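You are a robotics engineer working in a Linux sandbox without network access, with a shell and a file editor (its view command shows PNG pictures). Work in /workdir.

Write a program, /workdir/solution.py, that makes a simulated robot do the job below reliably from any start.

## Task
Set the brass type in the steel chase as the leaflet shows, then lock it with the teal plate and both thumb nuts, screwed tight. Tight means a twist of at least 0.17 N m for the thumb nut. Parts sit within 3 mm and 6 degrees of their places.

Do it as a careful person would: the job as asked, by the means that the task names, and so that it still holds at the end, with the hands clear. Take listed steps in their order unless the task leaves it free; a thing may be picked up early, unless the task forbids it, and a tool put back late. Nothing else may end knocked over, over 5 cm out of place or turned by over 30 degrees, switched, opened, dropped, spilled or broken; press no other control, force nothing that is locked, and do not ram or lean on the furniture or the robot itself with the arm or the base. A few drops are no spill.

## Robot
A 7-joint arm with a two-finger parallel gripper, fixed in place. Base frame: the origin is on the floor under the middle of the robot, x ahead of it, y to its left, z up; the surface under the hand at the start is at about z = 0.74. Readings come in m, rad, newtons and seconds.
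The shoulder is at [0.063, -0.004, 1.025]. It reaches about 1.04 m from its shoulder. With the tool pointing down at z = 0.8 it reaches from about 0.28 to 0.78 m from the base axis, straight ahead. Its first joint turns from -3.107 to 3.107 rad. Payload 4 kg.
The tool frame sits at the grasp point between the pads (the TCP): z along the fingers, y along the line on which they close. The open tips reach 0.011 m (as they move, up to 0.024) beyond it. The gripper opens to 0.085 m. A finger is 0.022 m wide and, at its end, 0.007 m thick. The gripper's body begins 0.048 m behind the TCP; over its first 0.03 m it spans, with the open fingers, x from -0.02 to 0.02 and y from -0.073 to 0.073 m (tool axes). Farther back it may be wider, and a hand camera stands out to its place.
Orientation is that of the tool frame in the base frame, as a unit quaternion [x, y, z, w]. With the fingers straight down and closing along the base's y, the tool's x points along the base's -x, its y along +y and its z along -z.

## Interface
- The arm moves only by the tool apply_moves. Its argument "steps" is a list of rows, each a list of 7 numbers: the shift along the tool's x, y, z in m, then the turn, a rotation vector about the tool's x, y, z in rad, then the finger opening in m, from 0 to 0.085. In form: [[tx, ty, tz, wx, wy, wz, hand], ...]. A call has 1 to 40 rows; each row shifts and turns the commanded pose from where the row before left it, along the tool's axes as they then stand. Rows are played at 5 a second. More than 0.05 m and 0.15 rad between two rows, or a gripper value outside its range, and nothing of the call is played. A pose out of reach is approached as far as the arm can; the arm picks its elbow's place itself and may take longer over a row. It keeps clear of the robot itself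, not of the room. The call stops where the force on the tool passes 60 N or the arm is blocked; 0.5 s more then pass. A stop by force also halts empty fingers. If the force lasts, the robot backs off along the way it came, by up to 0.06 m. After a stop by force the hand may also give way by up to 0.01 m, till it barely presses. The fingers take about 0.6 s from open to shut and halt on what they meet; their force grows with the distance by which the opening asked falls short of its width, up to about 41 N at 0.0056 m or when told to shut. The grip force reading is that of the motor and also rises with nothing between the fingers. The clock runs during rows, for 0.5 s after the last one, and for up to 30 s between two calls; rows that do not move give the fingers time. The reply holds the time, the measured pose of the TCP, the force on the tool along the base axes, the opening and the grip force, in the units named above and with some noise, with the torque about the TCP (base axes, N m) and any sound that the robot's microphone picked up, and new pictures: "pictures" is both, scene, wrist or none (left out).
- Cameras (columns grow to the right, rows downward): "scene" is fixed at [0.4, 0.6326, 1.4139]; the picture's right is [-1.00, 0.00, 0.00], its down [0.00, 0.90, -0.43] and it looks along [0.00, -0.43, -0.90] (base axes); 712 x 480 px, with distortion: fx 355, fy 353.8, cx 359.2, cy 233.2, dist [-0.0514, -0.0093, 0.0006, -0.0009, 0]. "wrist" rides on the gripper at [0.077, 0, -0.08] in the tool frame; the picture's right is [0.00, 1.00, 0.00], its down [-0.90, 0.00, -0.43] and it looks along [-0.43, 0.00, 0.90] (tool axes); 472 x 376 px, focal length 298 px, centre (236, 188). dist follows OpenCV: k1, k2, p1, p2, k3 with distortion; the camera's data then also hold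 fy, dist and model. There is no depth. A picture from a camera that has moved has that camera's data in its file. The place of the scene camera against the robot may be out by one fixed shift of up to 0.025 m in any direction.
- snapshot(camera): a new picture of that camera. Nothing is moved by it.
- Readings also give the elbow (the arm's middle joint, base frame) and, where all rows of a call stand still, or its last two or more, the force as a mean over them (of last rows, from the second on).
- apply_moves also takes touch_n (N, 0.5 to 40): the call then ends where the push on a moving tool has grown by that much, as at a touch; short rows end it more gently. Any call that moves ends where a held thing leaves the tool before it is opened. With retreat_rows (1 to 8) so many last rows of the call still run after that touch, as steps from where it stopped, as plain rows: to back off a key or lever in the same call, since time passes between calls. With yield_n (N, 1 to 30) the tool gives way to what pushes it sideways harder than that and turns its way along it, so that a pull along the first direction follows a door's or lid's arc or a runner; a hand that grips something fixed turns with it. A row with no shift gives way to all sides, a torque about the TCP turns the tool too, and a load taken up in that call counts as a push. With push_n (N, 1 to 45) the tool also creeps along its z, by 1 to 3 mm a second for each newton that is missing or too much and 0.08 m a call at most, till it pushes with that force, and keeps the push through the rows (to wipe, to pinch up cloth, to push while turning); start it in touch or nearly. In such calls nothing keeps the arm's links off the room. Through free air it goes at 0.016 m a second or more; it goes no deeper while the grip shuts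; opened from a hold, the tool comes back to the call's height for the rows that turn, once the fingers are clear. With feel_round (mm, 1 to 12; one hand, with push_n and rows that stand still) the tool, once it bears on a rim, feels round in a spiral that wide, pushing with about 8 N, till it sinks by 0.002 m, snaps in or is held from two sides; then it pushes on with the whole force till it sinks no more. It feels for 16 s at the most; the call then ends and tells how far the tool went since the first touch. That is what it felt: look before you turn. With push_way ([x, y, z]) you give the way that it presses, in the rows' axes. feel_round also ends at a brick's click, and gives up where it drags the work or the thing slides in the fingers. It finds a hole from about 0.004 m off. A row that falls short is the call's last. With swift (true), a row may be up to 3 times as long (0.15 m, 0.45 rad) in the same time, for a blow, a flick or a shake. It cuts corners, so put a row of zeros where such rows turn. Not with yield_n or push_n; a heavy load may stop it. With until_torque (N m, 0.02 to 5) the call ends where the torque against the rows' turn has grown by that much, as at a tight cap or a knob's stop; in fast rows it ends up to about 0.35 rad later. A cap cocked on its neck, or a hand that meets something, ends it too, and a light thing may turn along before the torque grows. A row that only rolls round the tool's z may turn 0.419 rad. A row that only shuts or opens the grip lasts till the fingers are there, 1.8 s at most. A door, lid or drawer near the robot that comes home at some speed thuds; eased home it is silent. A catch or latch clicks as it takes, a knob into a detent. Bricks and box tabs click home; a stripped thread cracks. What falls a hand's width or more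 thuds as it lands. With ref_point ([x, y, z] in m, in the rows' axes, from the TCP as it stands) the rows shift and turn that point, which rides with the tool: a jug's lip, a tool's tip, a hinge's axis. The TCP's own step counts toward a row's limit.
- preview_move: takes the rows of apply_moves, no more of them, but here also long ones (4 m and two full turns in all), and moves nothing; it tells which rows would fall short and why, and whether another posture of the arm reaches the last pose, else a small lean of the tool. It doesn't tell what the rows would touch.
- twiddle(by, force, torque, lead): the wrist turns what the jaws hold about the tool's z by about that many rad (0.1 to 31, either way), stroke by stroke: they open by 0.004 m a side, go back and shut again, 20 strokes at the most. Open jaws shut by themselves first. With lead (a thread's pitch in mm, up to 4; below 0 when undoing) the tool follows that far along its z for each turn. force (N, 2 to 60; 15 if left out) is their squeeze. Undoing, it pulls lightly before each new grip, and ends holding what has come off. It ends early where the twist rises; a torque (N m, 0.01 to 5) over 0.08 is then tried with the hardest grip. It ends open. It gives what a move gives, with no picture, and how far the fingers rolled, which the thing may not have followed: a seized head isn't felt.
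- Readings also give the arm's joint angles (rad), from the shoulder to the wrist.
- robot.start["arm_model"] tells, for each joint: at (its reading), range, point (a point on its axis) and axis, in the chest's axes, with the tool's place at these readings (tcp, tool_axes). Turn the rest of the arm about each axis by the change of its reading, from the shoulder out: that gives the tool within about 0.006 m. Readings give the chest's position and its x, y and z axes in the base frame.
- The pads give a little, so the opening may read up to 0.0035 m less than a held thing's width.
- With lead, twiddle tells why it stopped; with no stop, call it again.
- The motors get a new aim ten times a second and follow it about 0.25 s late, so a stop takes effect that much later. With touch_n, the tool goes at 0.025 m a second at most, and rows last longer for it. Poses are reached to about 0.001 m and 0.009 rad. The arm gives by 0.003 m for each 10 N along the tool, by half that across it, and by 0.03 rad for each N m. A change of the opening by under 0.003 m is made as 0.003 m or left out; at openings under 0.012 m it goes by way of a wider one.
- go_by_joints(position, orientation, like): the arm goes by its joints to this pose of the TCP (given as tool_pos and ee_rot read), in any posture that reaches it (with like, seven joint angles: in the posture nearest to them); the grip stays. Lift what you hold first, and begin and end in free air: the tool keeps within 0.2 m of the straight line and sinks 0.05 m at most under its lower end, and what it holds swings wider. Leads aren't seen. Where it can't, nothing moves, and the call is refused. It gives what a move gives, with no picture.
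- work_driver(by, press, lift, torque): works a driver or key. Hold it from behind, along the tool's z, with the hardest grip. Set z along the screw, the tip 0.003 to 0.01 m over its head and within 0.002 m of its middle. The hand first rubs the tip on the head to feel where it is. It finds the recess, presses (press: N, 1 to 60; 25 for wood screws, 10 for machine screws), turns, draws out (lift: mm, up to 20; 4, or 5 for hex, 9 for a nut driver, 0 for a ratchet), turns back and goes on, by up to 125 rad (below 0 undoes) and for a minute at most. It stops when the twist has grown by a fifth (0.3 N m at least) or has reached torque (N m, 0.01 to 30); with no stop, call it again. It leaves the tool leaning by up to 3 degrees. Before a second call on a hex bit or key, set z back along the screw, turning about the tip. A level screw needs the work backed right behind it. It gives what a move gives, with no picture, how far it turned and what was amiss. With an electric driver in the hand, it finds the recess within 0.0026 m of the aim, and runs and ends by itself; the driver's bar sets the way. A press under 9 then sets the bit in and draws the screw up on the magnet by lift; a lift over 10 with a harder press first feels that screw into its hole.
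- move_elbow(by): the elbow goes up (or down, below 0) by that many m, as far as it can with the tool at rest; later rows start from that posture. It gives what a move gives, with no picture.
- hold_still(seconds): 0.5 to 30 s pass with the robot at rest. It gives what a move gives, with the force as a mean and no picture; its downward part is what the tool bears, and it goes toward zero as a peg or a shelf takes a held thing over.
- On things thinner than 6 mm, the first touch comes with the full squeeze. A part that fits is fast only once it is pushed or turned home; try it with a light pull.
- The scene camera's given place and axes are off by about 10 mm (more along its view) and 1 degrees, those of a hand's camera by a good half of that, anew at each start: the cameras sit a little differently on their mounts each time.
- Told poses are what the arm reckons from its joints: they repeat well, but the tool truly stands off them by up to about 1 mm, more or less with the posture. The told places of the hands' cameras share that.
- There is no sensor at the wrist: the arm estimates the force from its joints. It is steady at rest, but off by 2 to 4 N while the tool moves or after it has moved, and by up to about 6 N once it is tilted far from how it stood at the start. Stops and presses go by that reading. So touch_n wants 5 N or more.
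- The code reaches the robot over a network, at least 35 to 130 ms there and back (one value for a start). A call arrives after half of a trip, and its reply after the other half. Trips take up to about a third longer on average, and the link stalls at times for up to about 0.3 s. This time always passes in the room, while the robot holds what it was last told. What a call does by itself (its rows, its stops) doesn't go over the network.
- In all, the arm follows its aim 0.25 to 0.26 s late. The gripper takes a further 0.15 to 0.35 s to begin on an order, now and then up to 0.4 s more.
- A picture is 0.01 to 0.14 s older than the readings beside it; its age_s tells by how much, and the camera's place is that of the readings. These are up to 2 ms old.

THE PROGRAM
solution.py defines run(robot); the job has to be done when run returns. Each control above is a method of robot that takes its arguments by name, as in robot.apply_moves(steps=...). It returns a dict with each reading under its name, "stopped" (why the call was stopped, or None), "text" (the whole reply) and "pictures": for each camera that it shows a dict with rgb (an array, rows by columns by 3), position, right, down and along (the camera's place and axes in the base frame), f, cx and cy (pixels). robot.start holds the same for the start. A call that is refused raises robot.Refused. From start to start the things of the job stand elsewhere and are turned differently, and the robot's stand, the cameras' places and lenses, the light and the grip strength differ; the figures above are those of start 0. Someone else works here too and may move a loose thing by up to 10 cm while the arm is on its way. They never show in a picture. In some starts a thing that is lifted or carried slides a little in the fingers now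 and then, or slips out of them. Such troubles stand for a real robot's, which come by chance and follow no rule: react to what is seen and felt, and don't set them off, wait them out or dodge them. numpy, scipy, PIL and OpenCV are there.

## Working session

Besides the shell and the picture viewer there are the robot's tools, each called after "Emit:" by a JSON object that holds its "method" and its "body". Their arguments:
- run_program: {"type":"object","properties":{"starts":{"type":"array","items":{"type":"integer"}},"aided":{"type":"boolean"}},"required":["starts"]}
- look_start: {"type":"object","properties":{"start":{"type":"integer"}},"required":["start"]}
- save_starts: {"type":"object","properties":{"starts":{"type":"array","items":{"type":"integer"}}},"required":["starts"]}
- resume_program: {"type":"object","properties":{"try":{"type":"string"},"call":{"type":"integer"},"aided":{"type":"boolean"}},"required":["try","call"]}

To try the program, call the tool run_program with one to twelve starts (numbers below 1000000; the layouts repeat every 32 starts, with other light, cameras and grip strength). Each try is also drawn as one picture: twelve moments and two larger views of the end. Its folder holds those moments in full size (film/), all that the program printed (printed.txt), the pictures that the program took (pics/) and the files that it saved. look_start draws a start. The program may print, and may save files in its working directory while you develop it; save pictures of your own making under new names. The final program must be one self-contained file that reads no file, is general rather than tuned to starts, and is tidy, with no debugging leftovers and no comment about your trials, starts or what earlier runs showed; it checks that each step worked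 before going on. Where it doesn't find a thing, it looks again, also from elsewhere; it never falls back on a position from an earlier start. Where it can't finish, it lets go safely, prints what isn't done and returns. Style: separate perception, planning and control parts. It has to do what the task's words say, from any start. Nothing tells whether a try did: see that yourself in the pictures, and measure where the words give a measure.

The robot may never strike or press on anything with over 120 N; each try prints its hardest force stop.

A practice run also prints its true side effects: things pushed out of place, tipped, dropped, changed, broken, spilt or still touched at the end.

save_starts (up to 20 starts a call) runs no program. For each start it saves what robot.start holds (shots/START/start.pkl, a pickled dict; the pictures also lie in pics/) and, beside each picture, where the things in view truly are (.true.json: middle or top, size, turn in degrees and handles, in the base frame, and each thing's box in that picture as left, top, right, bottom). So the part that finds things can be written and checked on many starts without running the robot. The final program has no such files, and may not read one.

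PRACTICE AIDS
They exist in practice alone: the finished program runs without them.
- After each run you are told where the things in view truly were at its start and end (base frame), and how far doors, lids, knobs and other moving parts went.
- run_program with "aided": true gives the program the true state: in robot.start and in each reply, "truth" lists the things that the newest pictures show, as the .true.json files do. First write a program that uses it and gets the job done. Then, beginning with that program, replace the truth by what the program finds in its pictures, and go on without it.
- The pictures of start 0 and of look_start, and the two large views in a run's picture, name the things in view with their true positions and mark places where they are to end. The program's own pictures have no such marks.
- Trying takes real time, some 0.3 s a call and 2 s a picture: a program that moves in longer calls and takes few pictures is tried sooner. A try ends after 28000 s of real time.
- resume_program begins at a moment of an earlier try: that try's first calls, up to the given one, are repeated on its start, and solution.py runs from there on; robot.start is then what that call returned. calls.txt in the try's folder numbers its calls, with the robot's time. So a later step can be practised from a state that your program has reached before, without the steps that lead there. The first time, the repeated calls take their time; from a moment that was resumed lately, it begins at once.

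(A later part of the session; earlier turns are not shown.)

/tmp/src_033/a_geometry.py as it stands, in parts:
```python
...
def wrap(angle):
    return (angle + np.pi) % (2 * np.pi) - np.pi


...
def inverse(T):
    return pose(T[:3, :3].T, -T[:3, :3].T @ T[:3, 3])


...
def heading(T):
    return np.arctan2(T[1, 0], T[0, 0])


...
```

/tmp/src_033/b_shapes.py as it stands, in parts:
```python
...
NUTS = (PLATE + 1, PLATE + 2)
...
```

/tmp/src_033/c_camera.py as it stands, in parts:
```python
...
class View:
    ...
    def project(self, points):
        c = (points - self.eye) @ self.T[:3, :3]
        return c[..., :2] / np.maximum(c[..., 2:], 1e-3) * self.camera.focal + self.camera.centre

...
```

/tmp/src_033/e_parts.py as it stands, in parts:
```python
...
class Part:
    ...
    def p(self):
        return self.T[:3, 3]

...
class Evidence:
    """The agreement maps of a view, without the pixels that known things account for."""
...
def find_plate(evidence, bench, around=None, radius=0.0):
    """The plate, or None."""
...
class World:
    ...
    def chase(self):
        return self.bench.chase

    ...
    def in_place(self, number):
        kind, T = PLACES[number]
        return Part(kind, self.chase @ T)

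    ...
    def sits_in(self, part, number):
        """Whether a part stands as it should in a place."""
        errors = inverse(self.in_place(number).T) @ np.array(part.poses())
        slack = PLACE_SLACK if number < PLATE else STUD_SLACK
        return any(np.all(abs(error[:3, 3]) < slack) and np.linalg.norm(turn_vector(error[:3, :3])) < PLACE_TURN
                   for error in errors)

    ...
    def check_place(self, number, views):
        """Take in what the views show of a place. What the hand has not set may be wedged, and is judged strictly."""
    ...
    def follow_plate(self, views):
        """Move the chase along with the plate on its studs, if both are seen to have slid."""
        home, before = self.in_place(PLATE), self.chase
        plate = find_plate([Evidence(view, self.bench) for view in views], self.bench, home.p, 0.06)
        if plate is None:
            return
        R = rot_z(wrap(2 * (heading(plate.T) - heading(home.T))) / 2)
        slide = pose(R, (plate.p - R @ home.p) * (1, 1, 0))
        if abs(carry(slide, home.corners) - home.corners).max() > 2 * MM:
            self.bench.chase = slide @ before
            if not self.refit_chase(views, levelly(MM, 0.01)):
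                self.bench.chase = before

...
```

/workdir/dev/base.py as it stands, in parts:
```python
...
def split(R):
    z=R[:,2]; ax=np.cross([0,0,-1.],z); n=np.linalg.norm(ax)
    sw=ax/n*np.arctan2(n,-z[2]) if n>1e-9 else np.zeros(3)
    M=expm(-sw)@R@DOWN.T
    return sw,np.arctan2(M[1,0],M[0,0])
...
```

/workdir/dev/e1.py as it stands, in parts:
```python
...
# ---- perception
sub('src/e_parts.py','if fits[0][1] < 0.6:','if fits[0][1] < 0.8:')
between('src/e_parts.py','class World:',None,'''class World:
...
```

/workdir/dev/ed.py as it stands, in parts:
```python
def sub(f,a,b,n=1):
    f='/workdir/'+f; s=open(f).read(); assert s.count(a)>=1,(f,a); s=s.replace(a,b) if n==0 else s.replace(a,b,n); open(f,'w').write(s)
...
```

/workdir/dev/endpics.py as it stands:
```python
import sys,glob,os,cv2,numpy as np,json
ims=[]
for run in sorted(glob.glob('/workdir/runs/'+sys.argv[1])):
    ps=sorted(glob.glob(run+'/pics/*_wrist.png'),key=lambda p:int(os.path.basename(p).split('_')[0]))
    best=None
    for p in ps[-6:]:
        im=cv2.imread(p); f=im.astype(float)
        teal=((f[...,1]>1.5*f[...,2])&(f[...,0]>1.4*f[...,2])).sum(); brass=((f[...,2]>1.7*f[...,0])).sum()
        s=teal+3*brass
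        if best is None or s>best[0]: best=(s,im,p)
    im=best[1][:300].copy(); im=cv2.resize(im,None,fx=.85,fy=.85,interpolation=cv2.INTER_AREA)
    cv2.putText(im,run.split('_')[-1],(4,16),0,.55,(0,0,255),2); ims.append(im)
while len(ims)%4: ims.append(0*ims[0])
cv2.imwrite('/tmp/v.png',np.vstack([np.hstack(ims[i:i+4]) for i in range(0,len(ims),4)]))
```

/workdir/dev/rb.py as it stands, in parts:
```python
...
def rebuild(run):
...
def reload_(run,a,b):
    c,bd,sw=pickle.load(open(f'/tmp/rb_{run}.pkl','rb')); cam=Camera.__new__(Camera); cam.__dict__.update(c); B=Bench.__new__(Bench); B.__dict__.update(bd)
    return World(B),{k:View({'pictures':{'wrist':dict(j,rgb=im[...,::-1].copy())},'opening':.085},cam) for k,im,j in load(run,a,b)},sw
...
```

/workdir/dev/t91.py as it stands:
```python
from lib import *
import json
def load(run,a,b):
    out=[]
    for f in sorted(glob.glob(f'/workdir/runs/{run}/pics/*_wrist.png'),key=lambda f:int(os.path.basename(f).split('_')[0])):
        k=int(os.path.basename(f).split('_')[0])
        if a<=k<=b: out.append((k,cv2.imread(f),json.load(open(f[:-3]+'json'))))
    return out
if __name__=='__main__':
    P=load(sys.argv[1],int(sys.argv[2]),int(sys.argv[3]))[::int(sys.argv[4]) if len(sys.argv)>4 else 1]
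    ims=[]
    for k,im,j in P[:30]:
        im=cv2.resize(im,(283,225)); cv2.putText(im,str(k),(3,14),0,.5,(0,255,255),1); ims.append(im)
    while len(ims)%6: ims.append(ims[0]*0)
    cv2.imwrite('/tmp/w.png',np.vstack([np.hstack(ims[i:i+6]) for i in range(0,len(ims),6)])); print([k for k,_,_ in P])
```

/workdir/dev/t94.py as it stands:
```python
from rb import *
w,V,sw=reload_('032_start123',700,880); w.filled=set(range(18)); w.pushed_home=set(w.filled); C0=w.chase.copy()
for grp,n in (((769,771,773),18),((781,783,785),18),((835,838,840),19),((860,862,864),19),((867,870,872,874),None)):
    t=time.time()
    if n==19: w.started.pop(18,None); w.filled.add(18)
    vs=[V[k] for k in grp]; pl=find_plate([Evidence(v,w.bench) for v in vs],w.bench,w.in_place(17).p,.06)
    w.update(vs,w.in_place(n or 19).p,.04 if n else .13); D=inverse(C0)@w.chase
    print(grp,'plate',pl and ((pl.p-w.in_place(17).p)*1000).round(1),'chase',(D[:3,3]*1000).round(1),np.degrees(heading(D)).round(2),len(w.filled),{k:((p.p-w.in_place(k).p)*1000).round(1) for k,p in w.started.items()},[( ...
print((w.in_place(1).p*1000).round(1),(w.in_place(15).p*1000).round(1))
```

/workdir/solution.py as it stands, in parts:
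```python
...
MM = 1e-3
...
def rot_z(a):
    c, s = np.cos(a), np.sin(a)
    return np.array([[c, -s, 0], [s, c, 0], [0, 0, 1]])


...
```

Emit:
{"method": "run_program", "body": {"starts": [124,125,126,127,128,129,130,131,132,133], "aided": false}}

```text
start 124: the program ran to its end; ended at 1595 s after 669 calls; force stops 0; side effects: none; picture: runs/033_start124/film.png
truly, at the start (base frame, m): spacer block middle [0.519, -0.284, 0.756], turned 156.0 degrees; letter k die middle [0.691, 0.213, 0.758], turned -37.0 degrees; letter n die middle [0.602, 0.251, 0.758], turned -94.0 degrees; letter a die middle [0.613, 0.367, 0.752], turned -29.0 degrees; letter h die middle [0.667, 0.147, 0.758], turned -65.0 degrees; letter t die middle [0.601, 0.096, 0.752], turned -84.0 degrees; spacer block middle [0.616, -0.162, 0.75], turned -98.0 degrees; spacer block middle [0.591, -0.195, 0.756], turned -55.0 degrees; heart die middle [0.649, 0.222, 0.758], turned -178.0 degrees; letter u die middle [0.498, 0.225, 0.752], turned 92.0 degrees; letter o die middle [0.553, 0.336, 0.758], turned 116.0 degrees; letter y die middle [0.591, 0.191, 0.758], turned 25.0 degrees; leaf die middle [0.659, 0.334, 0.758], turned 144.0 degrees; spacer block middle [0.523, -0.227, 0.756], turned 19.0 degrees; border die middle [0.628, -0.215, 0.758], turned -92.0 degrees; star die middle [0.585, 0.145, 0.758], turned -20.0 degrees
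truly, at the end (base frame, m): spacer block middle [0.612, -0.063, 0.762], turned -90.0 degrees; letter k die middle [0.65, 0.029, 0.764], turned -90.0 degrees; letter n die middle [0.649, 0.01, 0.764], turned 90.0 degrees; letter a die middle [0.65, -0.01, 0.764], turned -90.0 degrees; letter h die middle [0.649, -0.03, 0.764], turned 90.0 degrees; letter t die middle [0.65, -0.048, 0.764], turned -90.0 degrees; spacer block middle [0.65, 0.046, 0.762], turned 90.0 degrees; spacer block middle [0.649, -0.063, 0.762], turned 90.0 degrees; heart die middle [0.612, 0.031, 0.764], turned -90.0 degrees; letter u die middle [0.612, 0.012, 0.764], turned -90.0 degrees; letter o die middle [0.612, -0.009, 0.764], turned -90.0 degrees; letter y die middle [0.612, -0.029, 0.764], turned -90.0 degrees; leaf die middle [0.612, -0.047, 0.764], turned -90.0 degrees; spacer block middle [0.612, 0.046, 0.762], turned -90.0 degrees; border die middle [0.574, 0.027, 0.764], turned 90.0 degrees; star die middle [0.574, -0.009, 0.764], turned -90.0 degrees
The type is set and locked.

start 125: the program ran to its end; ended at 2067 s after 855 calls; force stops 0; side effects: none; picture: runs/033_start125/film.png
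truly, at the start (base frame, m): spacer block middle [0.474, -0.121, 0.756], turned 174.0 degrees; letter k die middle [0.6, 0.275, 0.758], turned -82.0 degrees; letter n die middle [0.557, 0.281, 0.758], turned -171.0 degrees; letter a die middle [0.494, 0.357, 0.758], turned -93.0 degrees; letter h die middle [0.509, 0.203, 0.758], turned -148.0 degrees; letter t die middle [0.618, 0.214, 0.758], turned -154.0 degrees; spacer block middle [0.466, -0.083, 0.75], turned -48.0 degrees; spacer block middle [0.476, -0.184, 0.756], turned -88.0 degrees; heart die middle [0.639, 0.273, 0.758], turned 139.0 degrees; letter u die middle [0.436, 0.356, 0.75], turned 117.0 degrees; letter o die middle [0.62, 0.369, 0.758], turned 68.0 degrees; letter y die middle [0.552, 0.245, 0.758], turned -83.0 degrees; leaf die middle [0.521, 0.415, 0.752], turned 116.0 degrees; spacer block middle [0.512, -0.235, 0.756], turned -102.0 degrees; border die middle [0.563, -0.238, 0.758], turned 160.0 degrees; star die middle [0.581, 0.192, 0.758], turned 82.0 degrees
truly, at the end (base frame, m): spacer block middle [0.6, -0.013, 0.762], turned -90.0 degrees; letter k die middle [0.6, 0.08, 0.764], turned -90.0 degrees; letter n die middle [0.6, 0.06, 0.764], turned -90.0 degrees; letter a die middle [0.6, 0.041, 0.764], turned -90.0 degrees; letter h die middle [0.6, 0.021, 0.764], turned -90.0 degrees; letter t die middle [0.6, 0.002, 0.764], turned -90.0 degrees; spacer block middle [0.6, 0.096, 0.762], turned 90.0 degrees; spacer block middle [0.562, 0.096, 0.762], turned 90.0 degrees; heart die middle [0.562, 0.081, 0.764], turned -90.0 degrees; letter u die middle [0.562, 0.062, 0.764], turned -90.0 degrees; letter o die middle [0.562, 0.041, 0.764], turned 90.0 degrees; letter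 y die middle [0.562, 0.021, 0.764], turned -90.0 degrees; leaf die middle [0.562, 0.003, 0.764], turned -90.0 degrees; spacer block middle [0.562, -0.013, 0.762], turned 90.0 degrees; border die middle [0.525, 0.077, 0.764], turned -90.0 degrees; star die middle [0.525, 0.041, 0.764], turned -90.0 degrees
Trouble: the A slipped out of the fingers
The type is set and locked.

start 126: the program ran to its end; ended at 3148 s after 954 calls; force stops 0; side effects: none; picture: runs/033_start126/film.png
truly, at the start (base frame, m): spacer block middle [0.621, -0.248, 0.756], turned 179.0 degrees; letter k die middle [0.73, 0.197, 0.752], turned -49.0 degrees; letter n die middle [0.648, 0.243, 0.758], turned 179.0 degrees; letter a die middle [0.566, 0.335, 0.758], turned 111.0 degrees; letter h die middle [0.611, 0.136, 0.758], turned 40.0 degrees; letter t die middle [0.517, 0.209, 0.758], turned -54.0 degrees; spacer block middle [0.644, -0.16, 0.747], turned -89.0 degrees; spacer block middle [0.532, -0.208, 0.756], turned -113.0 degrees; heart die middle [0.704, 0.237, 0.754], turned -83.0 degrees; letter u die middle [0.499, 0.251, 0.755], turned 53.0 degrees; letter o die middle [0.66, 0.307, 0.758], turned -86.0 degrees; letter y die middle [0.602, 0.195, 0.758], turned -83.0 degrees; leaf die middle [0.674, 0.351, 0.754], turned 27.0 degrees; spacer block middle [0.514, -0.124, 0.75], turned 168.0 degrees; border die middle [0.596, -0.282, 0.758], turned -3.0 degrees; star die middle [0.652, 0.108, 0.758], turned 12.0 degrees
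truly, at the end (base frame, m): spacer block middle [0.612, 0.046, 0.762], turned 90.0 degrees; letter k die middle [0.65, 0.029, 0.764], turned -90.0 degrees; letter n die middle [0.65, 0.01, 0.764], turned -90.0 degrees; letter a die middle [0.649, -0.01, 0.764], turned -90.0 degrees; letter h die middle [0.649, -0.03, 0.764], turned 90.0 degrees; letter t die middle [0.649, -0.048, 0.764], turned -90.0 degrees; spacer block middle [0.611, -0.063, 0.762], turned 90.0 degrees; spacer block middle [0.649, -0.064, 0.762], turned 90.0 degrees; heart die middle [0.612, 0.031, 0.764], turned -90.0 degrees; letter u die middle [0.612, 0.012, 0.764], turned -90.0 degrees; letter o die middle [0.612, -0.009, 0.764], turned 90.0 degrees; letter y die middle [0.611, -0.029, 0.764], turned -90.0 degrees; leaf die middle [0.611, -0.048, 0.764], turned -90.0 degrees; spacer block middle [0.65, 0.045, 0.762], turned -90.0 degrees; border die middle [0.574, 0.027, 0.764], turned 90.0 degrees; star die middle [0.573, -0.009, 0.764], turned -90.0 degrees
Trouble: the Y is not where it was seen
Trouble: the nut did not run down its stud
Trouble: the nut did not run down its stud
The type is set and locked.

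start 127: the program ran to its end; ended at 1946 s after 816 calls; force stops 0; side effects: none; picture: runs/033_start127/film.png
truly, at the start (base frame, m): spacer block middle [0.52, -0.07, 0.756], turned -126.0 degrees; letter k die middle [0.58, 0.339, 0.758], turned -48.0 degrees; letter n die middle [0.557, 0.378, 0.758], turned 120.0 degrees; letter a die middle [0.584, 0.516, 0.752], turned -135.0 degrees; letter h die middle [0.468, 0.285, 0.758], turned -9.0 degrees; letter t die middle [0.503, 0.339, 0.758], turned -57.0 degrees; spacer block middle [0.526, -0.144, 0.756], turned 44.0 degrees; spacer block middle [0.566, -0.148, 0.756], turned -41.0 degrees; heart die middle [0.677, 0.385, 0.752], turned 108.0 degrees; letter u die middle [0.483, 0.448, 0.758], turned 78.0 degrees; letter o die middle [0.61, 0.457, 0.758], turned -86.0 degrees; letter y die middle [0.613, 0.417, 0.758], turned -11.0 degrees; leaf die middle [0.542, 0.513, 0.75], turned 178.0 degrees; spacer block middle [0.595, -0.008, 0.75], turned 70.0 degrees; border die middle [0.578, -0.065, 0.758], turned -92.0 degrees; star die middle [0.464, 0.343, 0.758], turned 108.0 degrees
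truly, at the end (base frame, m): spacer block middle [0.6, 0.087, 0.762], turned 90.0 degrees; letter k die middle [0.6, 0.18, 0.764], turned -90.0 degrees; letter n die middle [0.6, 0.16, 0.764], turned -90.0 degrees; letter a die middle [0.6, 0.141, 0.764], turned -90.0 degrees; letter h die middle [0.6, 0.121, 0.764], turned 90.0 degrees; letter t die middle [0.6, 0.102, 0.764], turned -90.0 degrees; spacer block middle [0.562, 0.196, 0.762], turned 90.0 degrees; spacer block middle [0.562, 0.087, 0.762], turned 90.0 degrees; heart die middle [0.562, 0.181, 0.764], turned -90.0 degrees; letter u die middle [0.562, 0.162, 0.764], turned -90.0 degrees; letter o die middle [0.562, 0.141, 0.764], turned -90.0 degrees; letter y die middle [0.562, 0.121, 0.764], turned -90.0 degrees; leaf die middle [0.562, 0.103, 0.764], turned -90.0 degrees; spacer block middle [0.6, 0.196, 0.762], turned -90.0 degrees; border die middle [0.524, 0.106, 0.764], turned 90.0 degrees; star die middle [0.525, 0.141, 0.764], turned -90.0 degrees
Trouble: the N slipped out of the fingers
Trouble: the nut slipped out of the fingers
Trouble: the nut slipped out of the fingers
The type is set and locked.

start 128: the program ran to its end; ended at 4067 s after 1161 calls; force stops 0; side effects: none; picture: runs/033_start128/film.png
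truly, at the start (base frame, m): spacer block middle [0.61, -0.138, 0.756], turned 127.0 degrees; letter k die middle [0.731, 0.323, 0.752], turned -156.0 degrees; letter n die middle [0.676, 0.302, 0.758], turned -81.0 degrees; letter a die middle [0.544, 0.407, 0.758], turned -93.0 degrees; letter h die middle [0.566, 0.257, 0.758], turned -95.0 degrees; letter t die middle [0.565, 0.187, 0.748], turned -78.0 degrees; spacer block middle [0.566, -0.064, 0.75], turned -147.0 degrees; spacer block middle [0.526, -0.038, 0.75], turned 3.0 degrees; heart die middle [0.66, 0.351, 0.758], turned -96.0 degrees; letter u die middle [0.486, 0.368, 0.75], turned 92.0 degrees; letter o die middle [0.567, 0.466, 0.752], turned -22.0 degrees; letter y die middle [0.602, 0.295, 0.758], turned -83.0 degrees; leaf die middle [0.61, 0.468, 0.752], turned 34.0 degrees; spacer block middle [0.619, -0.078, 0.756], turned -52.0 degrees; border die middle [0.535, -0.169, 0.758], turned -94.0 degrees; star die middle [0.626, 0.198, 0.755], turned -50.0 degrees
truly, at the end (base frame, m): spacer block middle [0.612, 0.037, 0.762], turned -90.0 degrees; letter k die middle [0.65, 0.129, 0.764], turned -90.0 degrees; letter n die middle [0.65, 0.11, 0.764], turned 90.0 degrees; letter a die middle [0.65, 0.09, 0.764], turned -90.0 degrees; letter h die middle [0.649, 0.07, 0.764], turned 90.0 degrees; letter t die middle [0.649, 0.052, 0.764], turned -90.0 degrees; spacer block middle [0.649, 0.036, 0.762], turned -90.0 degrees; spacer block middle [0.65, 0.145, 0.762], turned 90.0 degrees; heart die middle [0.611, 0.131, 0.764], turned -90.0 degrees; letter u die middle [0.612, 0.112, 0.764], turned -90.0 degrees; letter o die middle [0.612, 0.091, 0.764], turned 90.0 degrees; letter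 y die middle [0.612, 0.071, 0.764], turned -90.0 degrees; leaf die middle [0.612, 0.052, 0.764], turned -90.0 degrees; spacer block middle [0.612, 0.146, 0.762], turned 90.0 degrees; border die middle [0.574, 0.056, 0.764], turned 90.0 degrees; star die middle [0.574, 0.091, 0.764], turned -90.0 degrees
Trouble: the T is not where it was seen
Trouble: the nut slipped out of the fingers
Trouble: the nut slipped out of the fingers
Trouble: the nut did not run down its stud
Trouble: the nut did not run down its stud
Trouble: the nut did not run down its stud
The type is set and locked.

start 129: the program ran to its end; ended at 2159 s after 945 calls; force stops 0; side effects: none; picture: runs/033_start129/film.png
truly, at the start (base frame, m): spacer block middle [0.581, -0.136, 0.756], turned 157.0 degrees; letter k die middle [0.68, 0.314, 0.758], turned -14.0 degrees; letter n die middle [0.681, 0.355, 0.758], turned -137.0 degrees; letter a die middle [0.702, 0.459, 0.75], turned 7.0 degrees; letter h die middle [0.706, 0.184, 0.75], turned -11.0 degrees; letter t die middle [0.672, 0.215, 0.758], turned 47.0 degrees; spacer block middle [0.678, -0.052, 0.75], turned 100.0 degrees; spacer block middle [0.642, -0.078, 0.756], turned 76.0 degrees; heart die middle [0.754, 0.333, 0.754], turned -101.0 degrees; letter u die middle [0.567, 0.424, 0.758], turned -47.0 degrees; letter o die middle [0.658, 0.402, 0.758], turned -157.0 degrees; letter y die middle [0.641, 0.313, 0.758], turned 133.0 degrees; leaf die middle [0.625, 0.468, 0.752], turned 149.0 degrees; spacer block middle [0.574, -0.036, 0.75], turned 169.0 degrees; border die middle [0.678, -0.115, 0.758], turned -92.0 degrees; star die middle [0.592, 0.242, 0.758], turned 84.0 degrees
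truly, at the end (base frame, m): spacer block middle [0.662, 0.037, 0.762], turned -90.0 degrees; letter k die middle [0.7, 0.13, 0.764], turned -90.0 degrees; letter n die middle [0.7, 0.11, 0.764], turned -90.0 degrees; letter a die middle [0.7, 0.091, 0.764], turned -90.0 degrees; letter h die middle [0.699, 0.071, 0.764], turned 90.0 degrees; letter t die middle [0.699, 0.052, 0.764], turned -90.0 degrees; spacer block middle [0.7, 0.146, 0.762], turned -90.0 degrees; spacer block middle [0.662, 0.146, 0.762], turned -90.0 degrees; heart die middle [0.662, 0.131, 0.764], turned -90.0 degrees; letter u die middle [0.662, 0.112, 0.764], turned -90.0 degrees; letter o die middle [0.662, 0.091, 0.764], turned 90.0 degrees; letter y die middle [0.662, 0.071, 0.764], turned -90.0 degrees; leaf die middle [0.662, 0.053, 0.764], turned -90.0 degrees; spacer block middle [0.7, 0.037, 0.762], turned -90.0 degrees; border die middle [0.624, 0.056, 0.764], turned 90.0 degrees; star die middle [0.624, 0.091, 0.764], turned -90.0 degrees
Trouble: the K has slid in the fingers
Trouble: the K slipped out of the fingers
Trouble: the A slipped out of the fingers
Trouble: the heart slipped out of the fingers
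Trouble: the Y has slid in the fingers
The type is set and locked.

start 130: the program ran to its end; ended at 2021 s after 845 calls; force stops 0; side effects: none; picture: runs/033_start130/film.png
truly, at the start (base frame, m): spacer block middle [0.507, -0.06, 0.756], turned -79.0 degrees; letter k die middle [0.654, 0.445, 0.752], turned 15.0 degrees; letter n die middle [0.552, 0.451, 0.758], turned -94.0 degrees; letter a die middle [0.5, 0.491, 0.758], turned -164.0 degrees; letter h die middle [0.465, 0.407, 0.758], turned -94.0 degrees; letter t die middle [0.601, 0.289, 0.748], turned 93.0 degrees; spacer block middle [0.463, 0.058, 0.75], turned -82.0 degrees; spacer block middle [0.577, -0.005, 0.756], turned -47.0 degrees; heart die middle [0.593, 0.466, 0.758], turned 51.0 degrees; letter u die middle [0.494, 0.451, 0.758], turned -85.0 degrees; letter o die middle [0.641, 0.56, 0.75], turned -24.0 degrees; letter y die middle [0.599, 0.406, 0.758], turned -172.0 degrees; leaf die middle [0.522, 0.549, 0.752], turned -179.0 degrees; spacer block middle [0.543, 0.043, 0.75], turned -46.0 degrees; border die middle [0.559, -0.046, 0.758], turned -16.0 degrees; star die middle [0.501, 0.351, 0.758], turned 120.0 degrees
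truly, at the end (base frame, m): spacer block middle [0.562, 0.137, 0.762], turned -90.0 degrees; letter k die middle [0.6, 0.23, 0.764], turned -90.0 degrees; letter n die middle [0.6, 0.211, 0.764], turned 90.0 degrees; letter a die middle [0.6, 0.191, 0.764], turned -90.0 degrees; letter h die middle [0.6, 0.171, 0.764], turned -90.0 degrees; letter t die middle [0.6, 0.152, 0.764], turned -90.0 degrees; spacer block middle [0.6, 0.137, 0.762], turned 90.0 degrees; spacer block middle [0.562, 0.246, 0.762], turned 90.0 degrees; heart die middle [0.562, 0.231, 0.764], turned -90.0 degrees; letter u die middle [0.562, 0.212, 0.764], turned -90.0 degrees; letter o die middle [0.562, 0.191, 0.764], turned 90.0 degrees; letter y die middle [0.562, 0.171, 0.764], turned -90.0 degrees; leaf die middle [0.562, 0.153, 0.764], turned -90.0 degrees; spacer block middle [0.6, 0.246, 0.762], turned -90.0 degrees; border die middle [0.524, 0.227, 0.764], turned 90.0 degrees; star die middle [0.525, 0.192, 0.764], turned -90.0 degrees
Trouble: the T slipped out of the fingers
Trouble: the heart slipped out of the fingers
Trouble: the O slipped out of the fingers
The type is set and locked.

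start 131: the program ran to its end; ended at 1797 s after 730 calls; force stops 0; side effects: none; picture: runs/033_start131/film.png
truly, at the start (base frame, m): spacer block middle [0.468, -0.142, 0.75], turned 60.0 degrees; letter k die middle [0.685, 0.225, 0.752], turned -131.0 degrees; letter n die middle [0.596, 0.213, 0.758], turned -146.0 degrees; letter a die middle [0.601, 0.366, 0.752], turned 160.0 degrees; letter h die middle [0.52, 0.094, 0.754], turned -156.0 degrees; letter t die middle [0.482, 0.161, 0.758], turned 8.0 degrees; spacer block middle [0.465, -0.298, 0.756], turned 122.0 degrees; spacer block middle [0.533, -0.211, 0.756], turned 87.0 degrees; heart die middle [0.547, 0.25, 0.758], turned -131.0 degrees; letter u die middle [0.669, 0.316, 0.751], turned -166.0 degrees; letter o die middle [0.61, 0.307, 0.758], turned -86.0 degrees; letter y die middle [0.558, 0.208, 0.758], turned -9.0 degrees; leaf die middle [0.504, 0.319, 0.758], turned -14.0 degrees; spacer block middle [0.534, -0.157, 0.75], turned 138.0 degrees; border die middle [0.47, -0.197, 0.758], turned -175.0 degrees; star die middle [0.602, 0.093, 0.754], turned -30.0 degrees
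truly, at the end (base frame, m): spacer block middle [0.6, -0.063, 0.762], turned 90.0 degrees; letter k die middle [0.6, 0.03, 0.764], turned -90.0 degrees; letter n die middle [0.6, 0.01, 0.764], turned -90.0 degrees; letter a die middle [0.6, -0.009, 0.764], turned -90.0 degrees; letter h die middle [0.6, -0.029, 0.764], turned -90.0 degrees; letter t die middle [0.6, -0.048, 0.764], turned -90.0 degrees; spacer block middle [0.562, -0.063, 0.762], turned -90.0 degrees; spacer block middle [0.562, 0.046, 0.762], turned -90.0 degrees; heart die middle [0.562, 0.031, 0.764], turned -90.0 degrees; letter u die middle [0.562, 0.012, 0.764], turned -90.0 degrees; letter o die middle [0.562, -0.009, 0.764], turned 90.0 degrees; letter y die middle [0.562, -0.029, 0.764], turned -90.0 degrees; leaf die middle [0.562, -0.047, 0.764], turned -90.0 degrees; spacer block middle [0.6, 0.046, 0.762], turned 90.0 degrees; border die middle [0.524, -0.044, 0.764], turned -90.0 degrees; star die middle [0.524, -0.009, 0.764], turned -90.0 degrees
Trouble: the spacer is not where it was seen
The type is set and locked.

start 132: the program ran to its end; ended at 1714 s after 713 calls; force stops 0; side effects: none; picture: runs/033_start132/film.png
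truly, at the start (base frame, m): spacer block middle [0.574, -0.192, 0.756], turned -95.0 degrees; letter k die middle [0.66, 0.245, 0.758], turned 0.0 degrees; letter n die middle [0.736, 0.277, 0.752], turned 11.0 degrees; letter a die middle [0.544, 0.357, 0.758], turned -93.0 degrees; letter h die middle [0.663, 0.17, 0.758], turned -27.0 degrees; letter t die middle [0.551, 0.164, 0.758], turned 103.0 degrees; spacer block middle [0.515, -0.075, 0.75], turned 122.0 degrees; spacer block middle [0.614, -0.197, 0.756], turned 152.0 degrees; heart die middle [0.637, 0.295, 0.758], turned -1.0 degrees; letter u die middle [0.705, 0.157, 0.755], turned 35.0 degrees; letter o die middle [0.587, 0.399, 0.755], turned -135.0 degrees; letter y die middle [0.626, 0.258, 0.758], turned -156.0 degrees; leaf die middle [0.649, 0.401, 0.752], turned 72.0 degrees; spacer block middle [0.512, -0.202, 0.756], turned -128.0 degrees; border die middle [0.513, -0.246, 0.758], turned 15.0 degrees; star die middle [0.519, 0.111, 0.752], turned -113.0 degrees
truly, at the end (base frame, m): spacer block middle [0.65, -0.013, 0.762], turned 90.0 degrees; letter k die middle [0.65, 0.08, 0.764], turned -90.0 degrees; letter n die middle [0.65, 0.061, 0.764], turned 90.0 degrees; letter a die middle [0.65, 0.041, 0.764], turned -90.0 degrees; letter h die middle [0.65, 0.021, 0.764], turned 90.0 degrees; letter t die middle [0.649, 0.002, 0.764], turned -90.0 degrees; spacer block middle [0.65, 0.096, 0.762], turned -90.0 degrees; spacer block middle [0.612, 0.096, 0.762], turned -90.0 degrees; heart die middle [0.612, 0.081, 0.764], turned -90.0 degrees; letter u die middle [0.612, 0.062, 0.764], turned -90.0 degrees; letter o die middle [0.612, 0.041, 0.764], turned 90.0 degrees; letter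 y die middle [0.612, 0.021, 0.764], turned -90.0 degrees; leaf die middle [0.612, 0.003, 0.764], turned -90.0 degrees; spacer block middle [0.612, -0.013, 0.762], turned 90.0 degrees; border die middle [0.574, 0.006, 0.764], turned -90.0 degrees; star die middle [0.575, 0.041, 0.764], turned -90.0 degrees
The type is set and locked.

start 133: the program ran to its end; ended at 1983 s after 866 calls; force stops 0; side effects: none; picture: runs/033_start133/film.png
truly, at the start (base frame, m): spacer block middle [0.631, -0.143, 0.756], turned -27.0 degrees; letter k die middle [0.787, 0.295, 0.752], turned 109.0 degrees; letter n die middle [0.652, 0.301, 0.758], turned -94.0 degrees; letter a die middle [0.635, 0.35, 0.758], turned -21.0 degrees; letter h die middle [0.573, 0.111, 0.752], turned 91.0 degrees; letter t die middle [0.591, 0.196, 0.758], turned 37.0 degrees; spacer block middle [0.712, -0.1, 0.75], turned 91.0 degrees; spacer block middle [0.579, -0.231, 0.756], turned -134.0 degrees; heart die middle [0.722, 0.297, 0.758], turned -16.0 degrees; letter u die middle [0.549, 0.252, 0.755], turned 131.0 degrees; letter o die middle [0.661, 0.41, 0.752], turned -178.0 degrees; letter y die middle [0.652, 0.245, 0.758], turned -83.0 degrees; leaf die middle [0.612, 0.411, 0.752], turned -52.0 degrees; spacer block middle [0.576, -0.189, 0.756], turned -62.0 degrees; border die middle [0.663, -0.189, 0.758], turned -171.0 degrees; star die middle [0.716, 0.136, 0.75], turned 12.0 degrees
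truly, at the end (base frame, m): letter k die middle [0.7, 0.079, 0.764], turned -90.0 degrees; letter n die middle [0.7, 0.06, 0.764], turned 90.0 degrees; letter a die middle [0.7, 0.04, 0.764], turned -90.0 degrees; letter h die middle [0.7, 0.02, 0.764], turned -90.0 degrees; letter t die middle [0.7, 0.002, 0.764], turned -90.0 degrees; spacer block middle [0.699, 0.096, 0.762], turned -90.0 degrees; spacer block middle [0.661, -0.013, 0.762], turned 90.0 degrees; heart die middle [0.662, 0.081, 0.764], turned -90.0 degrees; letter u die middle [0.662, 0.062, 0.764], turned -90.0 degrees; letter o die middle [0.662, 0.041, 0.764], turned 90.0 degrees; letter y die middle [0.662, 0.021, 0.764], turned -90.0 degrees; leaf die middle [0.662, 0.003, 0.764], turned -90.0 degrees; spacer block middle [0.662, 0.096, 0.762], turned -90.0 degrees; border die middle [0.624, 0.077, 0.764], turned -90.0 degrees; star die middle [0.624, 0.042, 0.764], turned -90.0 degrees; border die middle [0.624, 0.006, 0.764], turned -90.0 degrees
Trouble: the H is not where it was seen
Trouble: the border slipped out of the fingers
Trouble: the nut slipped out of the fingers
The type is set and locked.
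```

```bash
cd /workdir/dev; python3 endpics.py '033_*'; for s in 124 125 126 127 128 129 130 131 132 133; do echo -n "$s: "; awk '{d=$2-p; p=$2} /twiddle/{printf "%d:%.0f ",$1,d}' ../runs/033_start$s/calls.txt; echo; done; cmp ../solution.py ../runs/033_start133/solution.py && echo same
```

```text
124: 578:22 580:59 582:60 584:40 594:15 640:22 642:59 644:59 646:41 658:8 
125: 764:22 766:60 768:59 770:40 781:13 827:22 829:59 831:60 833:41 845:13 
126: 714:22 716:59 718:59 720:40 730:12 774:23 776:59 778:59 780:40 799:12 800:12 811:61 812:70 813:69 814:20 852:23 854:59 856:59 858:41 868:12 878:62 879:69 880:69 881:42 882:17 883:19 922:23 924:60 926:59 928:40 945:12 
127: 686:22 688:59 690:59 692:41 703:13 752:23 754:59 756:60 758:40 771:12 772:12 784:3 806:15 
128: 782:22 784:60 786:59 788:56 803:7 849:23 851:59 853:60 855:41 868:24 869:8 881:22 926:7 937:60 938:69 939:69 940:19 977:22 979:59 981:59 983:41 1003:22 1004:8 1016:60 1017:68 1018:68 1019:19 1056:22 1058:59 1060:60 1062:65 1064:81 1066:12 1078:8 1090:64 1091:69 1092:69 1093:51 1130:22 1132:60 1134:59 1136:54 1149:12 1150:8 
129: 859:22 861:60 863:61 865:41 875:13 921:23 923:59 925:59 927:41 937:13 
130: 777:22 779:59 781:59 783:40 793:7 817:23 819:59 821:60 823:41 835:7 
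131: 656:22 658:59 660:60 662:43 672:7 699:22 701:59 703:60 705:41 718:12 719:8 
132: 644:22 646:59 648:60 650:41 660:13 684:22 686:60 688:59 690:41 702:16 
133: 757:22 759:59 761:59 763:42 773:8 842:23 844:59 846:59 848:41 858:13 
same
```

View /tmp/v.png

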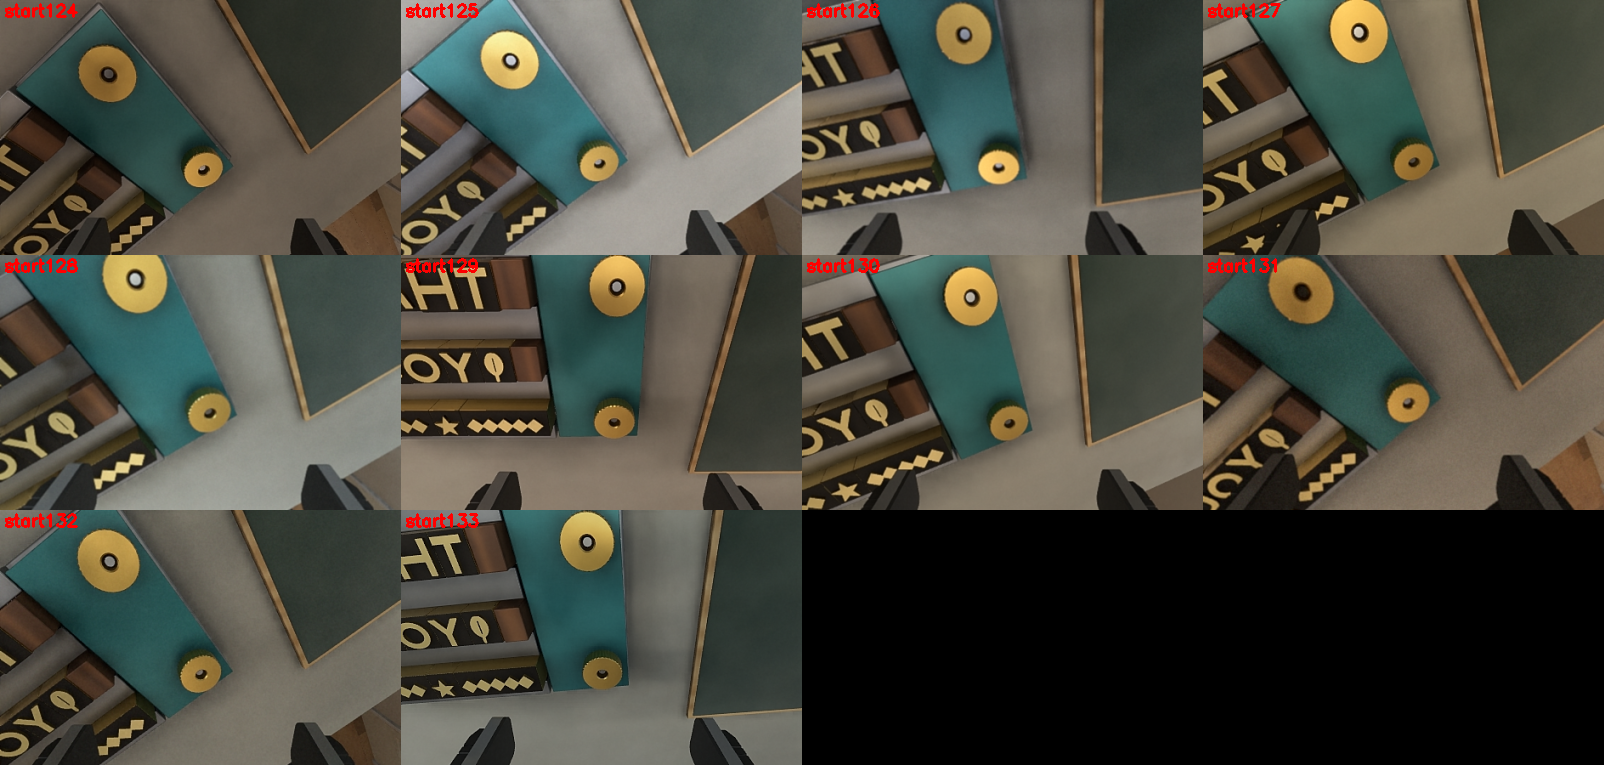

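```bash
cd /workdir/dev; cat > t96.py <<'E'
from rb import *
run=sys.argv[1]; rebuild(run)
calls=[l.split() for l in open(f'/workdir/runs/{run}/calls.txt')]
w,V,sw=reload_(run,700,9999); w.filled=set(range(18)); w.pushed_home=set(w.filled); C0=w.chase.copy(); ks=list(V)
def aimed(k,n): 
    v=V[k]; p=w.in_place(n).p; return np.linalg.norm(v.project(p)-v.camera.centre)<25 and np.linalg.norm(v.eye-p)<.25
i=0; count=0
while i<len(ks)-2 and count<9:
    n=next((n for n in NUTS if all(aimed(k,n) for k in ks[i:i+3])),None)
    if n is None: i+=1; continue
    grp=ks[i:i+3]; i+=3; count+=1; vs=[V[k] for k in grp]; w.bench.chase=C0.copy(); w.started={}; w.filled=set(range(n))
    home=w.in_place(17); pl=find_plate([Evidence(v,w.bench) for v in vs],w.bench,home.p,.06)
    def nut():
        w.check_place(n,vs); q=w.started.get(n)
        return q and (((q.p-w.in_place(n).p)*1000).round(1),np.degrees(np.arccos(min(1,q.T[2,2]))).round(1),bool(w.sits_in(q,n)))
    a=nut(); w.started={}; w.follow_plate(vs); D=inverse(C0)@w.chase
    print(run,grp,n,'plate',pl and ((pl.p-home.p)*1000).round(1),pl and np.degrees(wrap(2*(heading(pl.T)-heading(home.T)))/2).round(1),'| fixed',a,'| moved',(D[:3,3]*1000).round(1),np.degrees(heading(D)).round(2),nut(),flush=True)
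E
(timeout 170 python3 t96.py 033_start126 > /tmp/o126 2>&1 & timeout 170 python3 t96.py 033_start128 > /tmp/o128 2>&1; wait); cat /tmp/o126 /tmp/o128
```

```text
033_start126 7 15 0.9028797289666854 [0.613 0.053 0.752]
033_start126 [784, 786, 788] 18 plate [-0.7  0.3 -0. ] -0.1 | fixed (array([-0.7, -0.3,  0.1]), np.float64(0.4), True) | moved [0. 0. 0.] 0.0 (array([-0.7, -0.3,  0.1]), np.float64(0.4), True)
033_start126 [794, 796, 798] 18 plate [-0.8  0.3 -0. ] -0.1 | fixed (array([-0.6, -0.3,  0.2]), np.float64(0.5), True) | moved [0. 0. 0.] 0.0 (array([-0.6, -0.3,  0.2]), np.float64(0.5), True)
033_start126 [847, 849, 851] 19 plate [  3.    5.5 -12. ] -0.0 | fixed (array([-0.3,  0. ,  0.2]), np.float64(0.6), True) | moved [-3.1  0.8 -0. ] -0.17 (array([-0.5, -3.2,  0.2]), np.float64(0.5), False)
033_start126 [854, 856, 858] 19 plate [ 3.1  4.3 -9.6] 0.1 | fixed (array([-0.5, -0.1,  0.1]), np.float64(0.2), True) | moved [-2.8  1.3  0. ] -0.31 (array([-0.9, -3.2,  0.1]), np.float64(0.2), False)
033_start126 [867, 869, 871] 19 plate [-0.4  1.9 -2.9] 1.0 | fixed (array([-0.4, -0.1,  0.1]), np.float64(0.4), True) | moved [-2.3 -1.2  0. ] 0.38 (array([-0.3, -2.1,  0.1]), np.float64(0.4), True)
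033_start126 [893, 895, 897] 19 plate [-0.3  0.3  0. ] -0.0 | fixed None | moved [0. 0. 0.] 0.0 None
033_start126 [929, 931, 933] 19 plate [-0.6  0.5 -0. ] -0.3 | fixed (array([-0.7, -0.2,  0.2]), np.float64(0.2), True) | moved [0. 0. 0.] 0.0 (array([-0.7, -0.2,  0.2]), np.float64(0.2), True)
033_start126 [939, 941, 943] 19 plate [ 1.3  2.4 -6.9] 0.8 | fixed (array([-0.8, -0.2,  0.1]), np.float64(0.2), True) | moved [-2.7  0.1 -0. ] -0.09 (array([-0.7, -2.9,  0.1]), np.float64(0.3), True)
033_start126 [965, 967, 969] 19 plate [-0.5  0.3  0. ] -0.3 | fixed None | moved [0. 0. 0.] 0.0 None
033_start128 7 15 0.9454129751357531 [0.612 0.153 0.751]
033_start128 [858, 861, 864] 18 plate [0.3 0.2 0. ] 0.0 | fixed (array([-0.2, -0.5,  0.2]), np.float64(0.9), True) | moved [0. 0. 0.] -0.0 (array([-0.2, -0.5,  0.2]), np.float64(0.9), True)
033_start128 [870, 872, 874] 18 plate [0.5 0.2 0. ] 0.1 | fixed (array([-0.1, -0.5,  0.4]), np.float64(0.8), True) | moved [0. 0. 0.] -0.0 (array([-0.1, -0.5,  0.4]), np.float64(0.8), True)
033_start128 [925, 928, 930] 19 plate [ 3.7  4.3 -9. ] 0.0 | fixed (array([ 0.3, -0.6,  0.4]), np.float64(0.6), True) | moved [-2.6  1.   0. ] -0.1 (array([-0.4, -3.2,  0.4]), np.float64(0.5), False)
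033_start128 [940, 942, 944] 19 plate [  2.7   4.3 -11.1] -1.0 | fixed (array([ 0.4, -0.6,  0.3]), np.float64(0.5), True) | moved [-2.4  4.3 -0. ] -0.02 (array([ 1.2, -1.9,  7.2]), np.float64(0.4), False)
033_start128 [953, 956, 958] 19 plate [ 0.4 -0.  -0. ] 0.1 | fixed (array([ 0.2, -0.7,  0.1]), np.float64(0.4), True) | moved [0. 0. 0.] -0.0 (array([ 0.2, -0.7,  0.1]), np.float64(0.4), True)
033_start128 [960, 963, 965] 19 plate [  3.2   8.1 -19. ] 0.2 | fixed (array([ 0.1, -0.7,  0.4]), np.float64(1.0), True) | moved [-6.9  0.7  0. ] -0.1 None
033_start128 [967, 970, 972] 19 plate [  4.5  -8.3 -31.9] -0.4 | fixed (array([ 0.1, -0.9,  0.3]), np.float64(1.5), True) | moved [ 8.1  4.3 -0. ] -0.35 (array([-0.3,  0.7,  3.8]), np.float64(0.1), False)
033_start128 [974, 977, 983] 19 plate [  2.9   5.2 -11.7] 0.1 | fixed (array([ 0.2, -1.2,  1. ]), np.float64(1.8), True) | moved [-4.1  0.9  0. ] -0.1 (array([-0.2, -0.3,  2.9]), np.float64(0.2), False)
033_start128 [986, 988, 990] 19 plate [0.4 0.  0. ] 0.2 | fixed (array([ 0.2, -0.7,  0.1]), np.float64(0.5), True) | moved [0. 0. 0.] -0.0 (array([ 0.2, -0.7,  0.1]), np.float64(0.5), True)
```

```bash
cd /workdir/dev; python3 - <<'E'
import sys; sys.path.insert(0,'/workdir/dev')
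from ed import *
e='src/e_parts.py'
sub(e,'''        if plate is None:
            return
        R = rot_z(wrap(''','''        if plate is None or abs(plate.p[2] - home.p[2]) > MM:
            return
        R = rot_z(wrap(''')
sub(e,'''home.corners) - home.corners).max() > 2 * MM:''','''home.corners) - home.corners).max() > 2.5 * MM:''')
E
python3 build.py; diff /tmp/solution_033.py ../solution.py; sed -i 's/; rebuild(run)//' t96.py; (timeout 45 python3 t96.py 033_start128 > /tmp/o128 2>&1 & timeout 45 python3 t94.py > /tmp/o123 2>&1; wait); sed 's/.*| moved//' /tmp/o128; cat /tmp/o123; python3 -c "import runpy; runpy.run_path('/workdir/solution.py')['run']"
```

```text
2847 lines
1556c1556
<         if plate is None:
---
>         if plate is None or abs(plate.p[2] - home.p[2]) > MM:
1560c1560
<         if abs(carry(slide, home.corners) - home.corners).max() > 2 * MM:
---
>         if abs(carry(slide, home.corners) - home.corners).max() > 2.5 * MM:
 [0. 0. 0.] -0.0 (array([-0.2, -0.5,  0.2]), np.float64(0.9), True)
 [0. 0. 0.] -0.0 (array([-0.1, -0.5,  0.4]), np.float64(0.8), True)
 [0. 0. 0.] -0.0 (array([ 0.3, -0.6,  0.4]), np.float64(0.6), True)
 [0. 0. 0.] -0.0 (array([ 0.4, -0.6,  0.3]), np.float64(0.5), True)
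 [0. 0. 0.] -0.0 (array([ 0.2, -0.7,  0.1]), np.float64(0.4), True)
 [0. 0. 0.] -0.0 (array([ 0.1, -0.7,  0.4]), np.float64(1.0), True)
 [0. 0. 0.] -0.0 (array([ 0.1, -0.9,  0.3]), np.float64(1.5), True)
 [0. 0. 0.] -0.0 (array([ 0.3, -0.6,  0.1]), np.float64(0.6), True)
 [0. 0. 0.] -0.0 (array([ 0.2, -0.6,  0.3]), np.float64(0.7), True)
(769, 771, 773) plate [ 0.8 -0.7  0. ] chase [0. 0. 0.] -0.0 18 {18: array([-0. , -0.5,  0.2])} [] 3.5
(781, 783, 785) plate [ 0.8 -0.5  0. ] chase [0. 0. 0.] -0.0 18 {18: array([-0. , -0.4,  0.9])} [] 4.1
(835, 838, 840) plate [ 0.9 -0.9  0. ] chase [0. 0. 0.] -0.0 19 {19: array([ 0.2, -0.5,  0.5])} [] 3.6
(860, 862, 864) plate [ 0.5 -1.1  0. ] chase [12.5 -8.8  0. ] -0.41 19 {19: array([-0.2, -1. ,  0.4])} [] 4.3
(867, 870, 872, 874) plate [-0.2 -1.2  0. ] chase [12.5 -8.8  0. ] -0.41 19 {19: array([-0.5, -0.8,  0.7])} [] 4.9
[590.6 217.2 762.9] [514.8 179.7 762.9]
```

Emit:
{"method": "run_program", "body": {"starts": [134,135], "aided": false}}

```text
start 134: the program ran to its end; ended at 1834 s after 749 calls; force stops 0; side effects: none; picture: runs/034_start134/film.png
truly, at the start (base frame, m): spacer block middle [0.405, 0.006, 0.75], turned -151.0 degrees; letter k die middle [0.629, 0.276, 0.752], turned 33.0 degrees; letter n die middle [0.511, 0.294, 0.758], turned -8.0 degrees; letter a die middle [0.457, 0.345, 0.758], turned 109.0 degrees; letter h die middle [0.516, 0.161, 0.758], turned -80.0 degrees; letter t die middle [0.459, 0.144, 0.752], turned -46.0 degrees; spacer block middle [0.474, -0.145, 0.756], turned -87.0 degrees; spacer block middle [0.441, -0.114, 0.75], turned -14.0 degrees; heart die middle [0.581, 0.303, 0.758], turned 26.0 degrees; letter u die middle [0.604, 0.181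, 0.755], turned -142.0 degrees; letter o die middle [0.482, 0.41, 0.75], turned 9.0 degrees; letter y die middle [0.502, 0.245, 0.758], turned -83.0 degrees; leaf die middle [0.567, 0.404, 0.752], turned 87.0 degrees; spacer block middle [0.427, -0.233, 0.756], turned -118.0 degrees; border die middle [0.506, -0.203, 0.758], turned 34.0 degrees; star die middle [0.464, 0.274, 0.758], turned -116.0 degrees
truly, at the end (base frame, m): spacer block middle [0.55, 0.096, 0.762], turned -90.0 degrees; letter k die middle [0.55, 0.079, 0.764], turned -90.0 degrees; letter n die middle [0.55, 0.06, 0.764], turned 90.0 degrees; letter a die middle [0.55, 0.04, 0.764], turned -90.0 degrees; letter h die middle [0.55, 0.02, 0.764], turned 90.0 degrees; letter t die middle [0.55, 0.002, 0.764], turned -90.0 degrees; spacer block middle [0.512, 0.096, 0.762], turned 90.0 degrees; spacer block middle [0.55, -0.013, 0.762], turned 90.0 degrees; heart die middle [0.512, 0.081, 0.764], turned -90.0 degrees; letter u die middle [0.512, 0.062, 0.764], turned -90.0 degrees; letter o die middle [0.512, 0.041, 0.764], turned -90.0 degrees; letter y die middle [0.512, 0.021, 0.764], turned -90.0 degrees; leaf die middle [0.512, 0.003, 0.764], turned -90.0 degrees; spacer block middle [0.512, -0.013, 0.762], turned 89.0 degrees; border die middle [0.474, 0.006, 0.764], turned -90.0 degrees; star die middle [0.474, 0.041, 0.764], turned -90.0 degrees
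Trouble: the O is not where it was seen
The type is set and locked.

start 135: the program ran to its end; ended at 1510 s after 717 calls; force stops 0; side effects: none; picture: runs/034_start135/film.png
truly, at the start (base frame, m): spacer block middle [0.43, -0.059, 0.756], turned -173.0 degrees; letter k die middle [0.56, 0.345, 0.758], turned 0.0 degrees; letter n die middle [0.541, 0.382, 0.758], turned 53.0 degrees; letter a die middle [0.52, 0.51, 0.75], turned 68.0 degrees; letter h die middle [0.574, 0.245, 0.755], turned 124.0 degrees; letter t die middle [0.495, 0.259, 0.758], turned -150.0 degrees; spacer block middle [0.472, -0.109, 0.756], turned 168.0 degrees; spacer block middle [0.542, -0.01, 0.75], turned -11.0 degrees; heart die middle [0.631, 0.4, 0.752], turned -122.0 degrees; letter u die middle [0.442, 0.471, 0.758], turned 159.0 degrees; letter o die middle [0.56, 0.457, 0.758], turned -86.0 degrees; letter y die middle [0.502, 0.345, 0.758], turned -83.0 degrees; leaf die middle [0.522, 0.438, 0.758], turned -49.0 degrees; spacer block middle [0.422, -0.122, 0.756], turned -58.0 degrees; border die middle [0.528, -0.128, 0.758], turned -159.0 degrees; star die middle [0.419, 0.232, 0.749], turned -114.0 degrees
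truly, at the end (base frame, m): spacer block middle [0.43, -0.059, 0.756], turned -173.0 degrees; letter k die middle [0.55, 0.18, 0.764], turned -90.0 degrees; letter n die middle [0.55, 0.161, 0.764], turned 90.0 degrees; letter a die middle [0.52, 0.51, 0.75], turned 68.0 degrees; letter h die middle [0.574, 0.245, 0.755], turned 124.0 degrees; letter t die middle [0.495, 0.259, 0.758], turned -150.0 degrees; spacer block middle [0.472, -0.109, 0.756], turned 168.0 degrees; spacer block middle [0.549, 0.196, 0.762], turned 90.0 degrees; heart die middle [0.386, 0.38, 0.752], turned -141.0 degrees; letter u die middle [0.442, 0.471, 0.758], turned 159.0 degrees; letter o die middle [0.56, 0.457, 0.758], turned -86.0 degrees; letter y die middle [0.502, 0.345, 0.758], turned -83.0 degrees; leaf die middle [0.522, 0.438, 0.758], turned -49.0 degrees; spacer block middle [0.422, -0.122, 0.756], turned -58.0 degrees; border die middle [0.528, -0.128, 0.758], turned -159.0 degrees; star die middle [0.419, 0.232, 0.749], turned -114.0 degrees
Giving up: the A would not go into its place
Not in place: A, H, T, spacer, spacer, U, O, Y, leaf, spacer, border, star, border, plate, nut, nut
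```

```bash
cd /workdir/dev; python3 endpics.py '034_*'; python3 t91.py 034_start135 190 9999 9 >/dev/null; python3 -c "
import cv2,numpy as np
a=cv2.imread('/tmp/v.png'); b=cv2.imread('/tmp/w.png'); a=cv2.copyMakeBorder(a,0,0,0,b.shape[1]-a.shape[1],0); cv2.imwrite('/tmp/w.png',np.vstack([a,b]))"; awk '{d=$2-p; p=$2} /twiddle/{printf "%d:%.0f ",$1,d}' ../runs/034_start134/calls.txt
```

```text
657:22 659:60 661:59 663:41 675:12 721:23 723:60 725:59 727:41 739:12 
```

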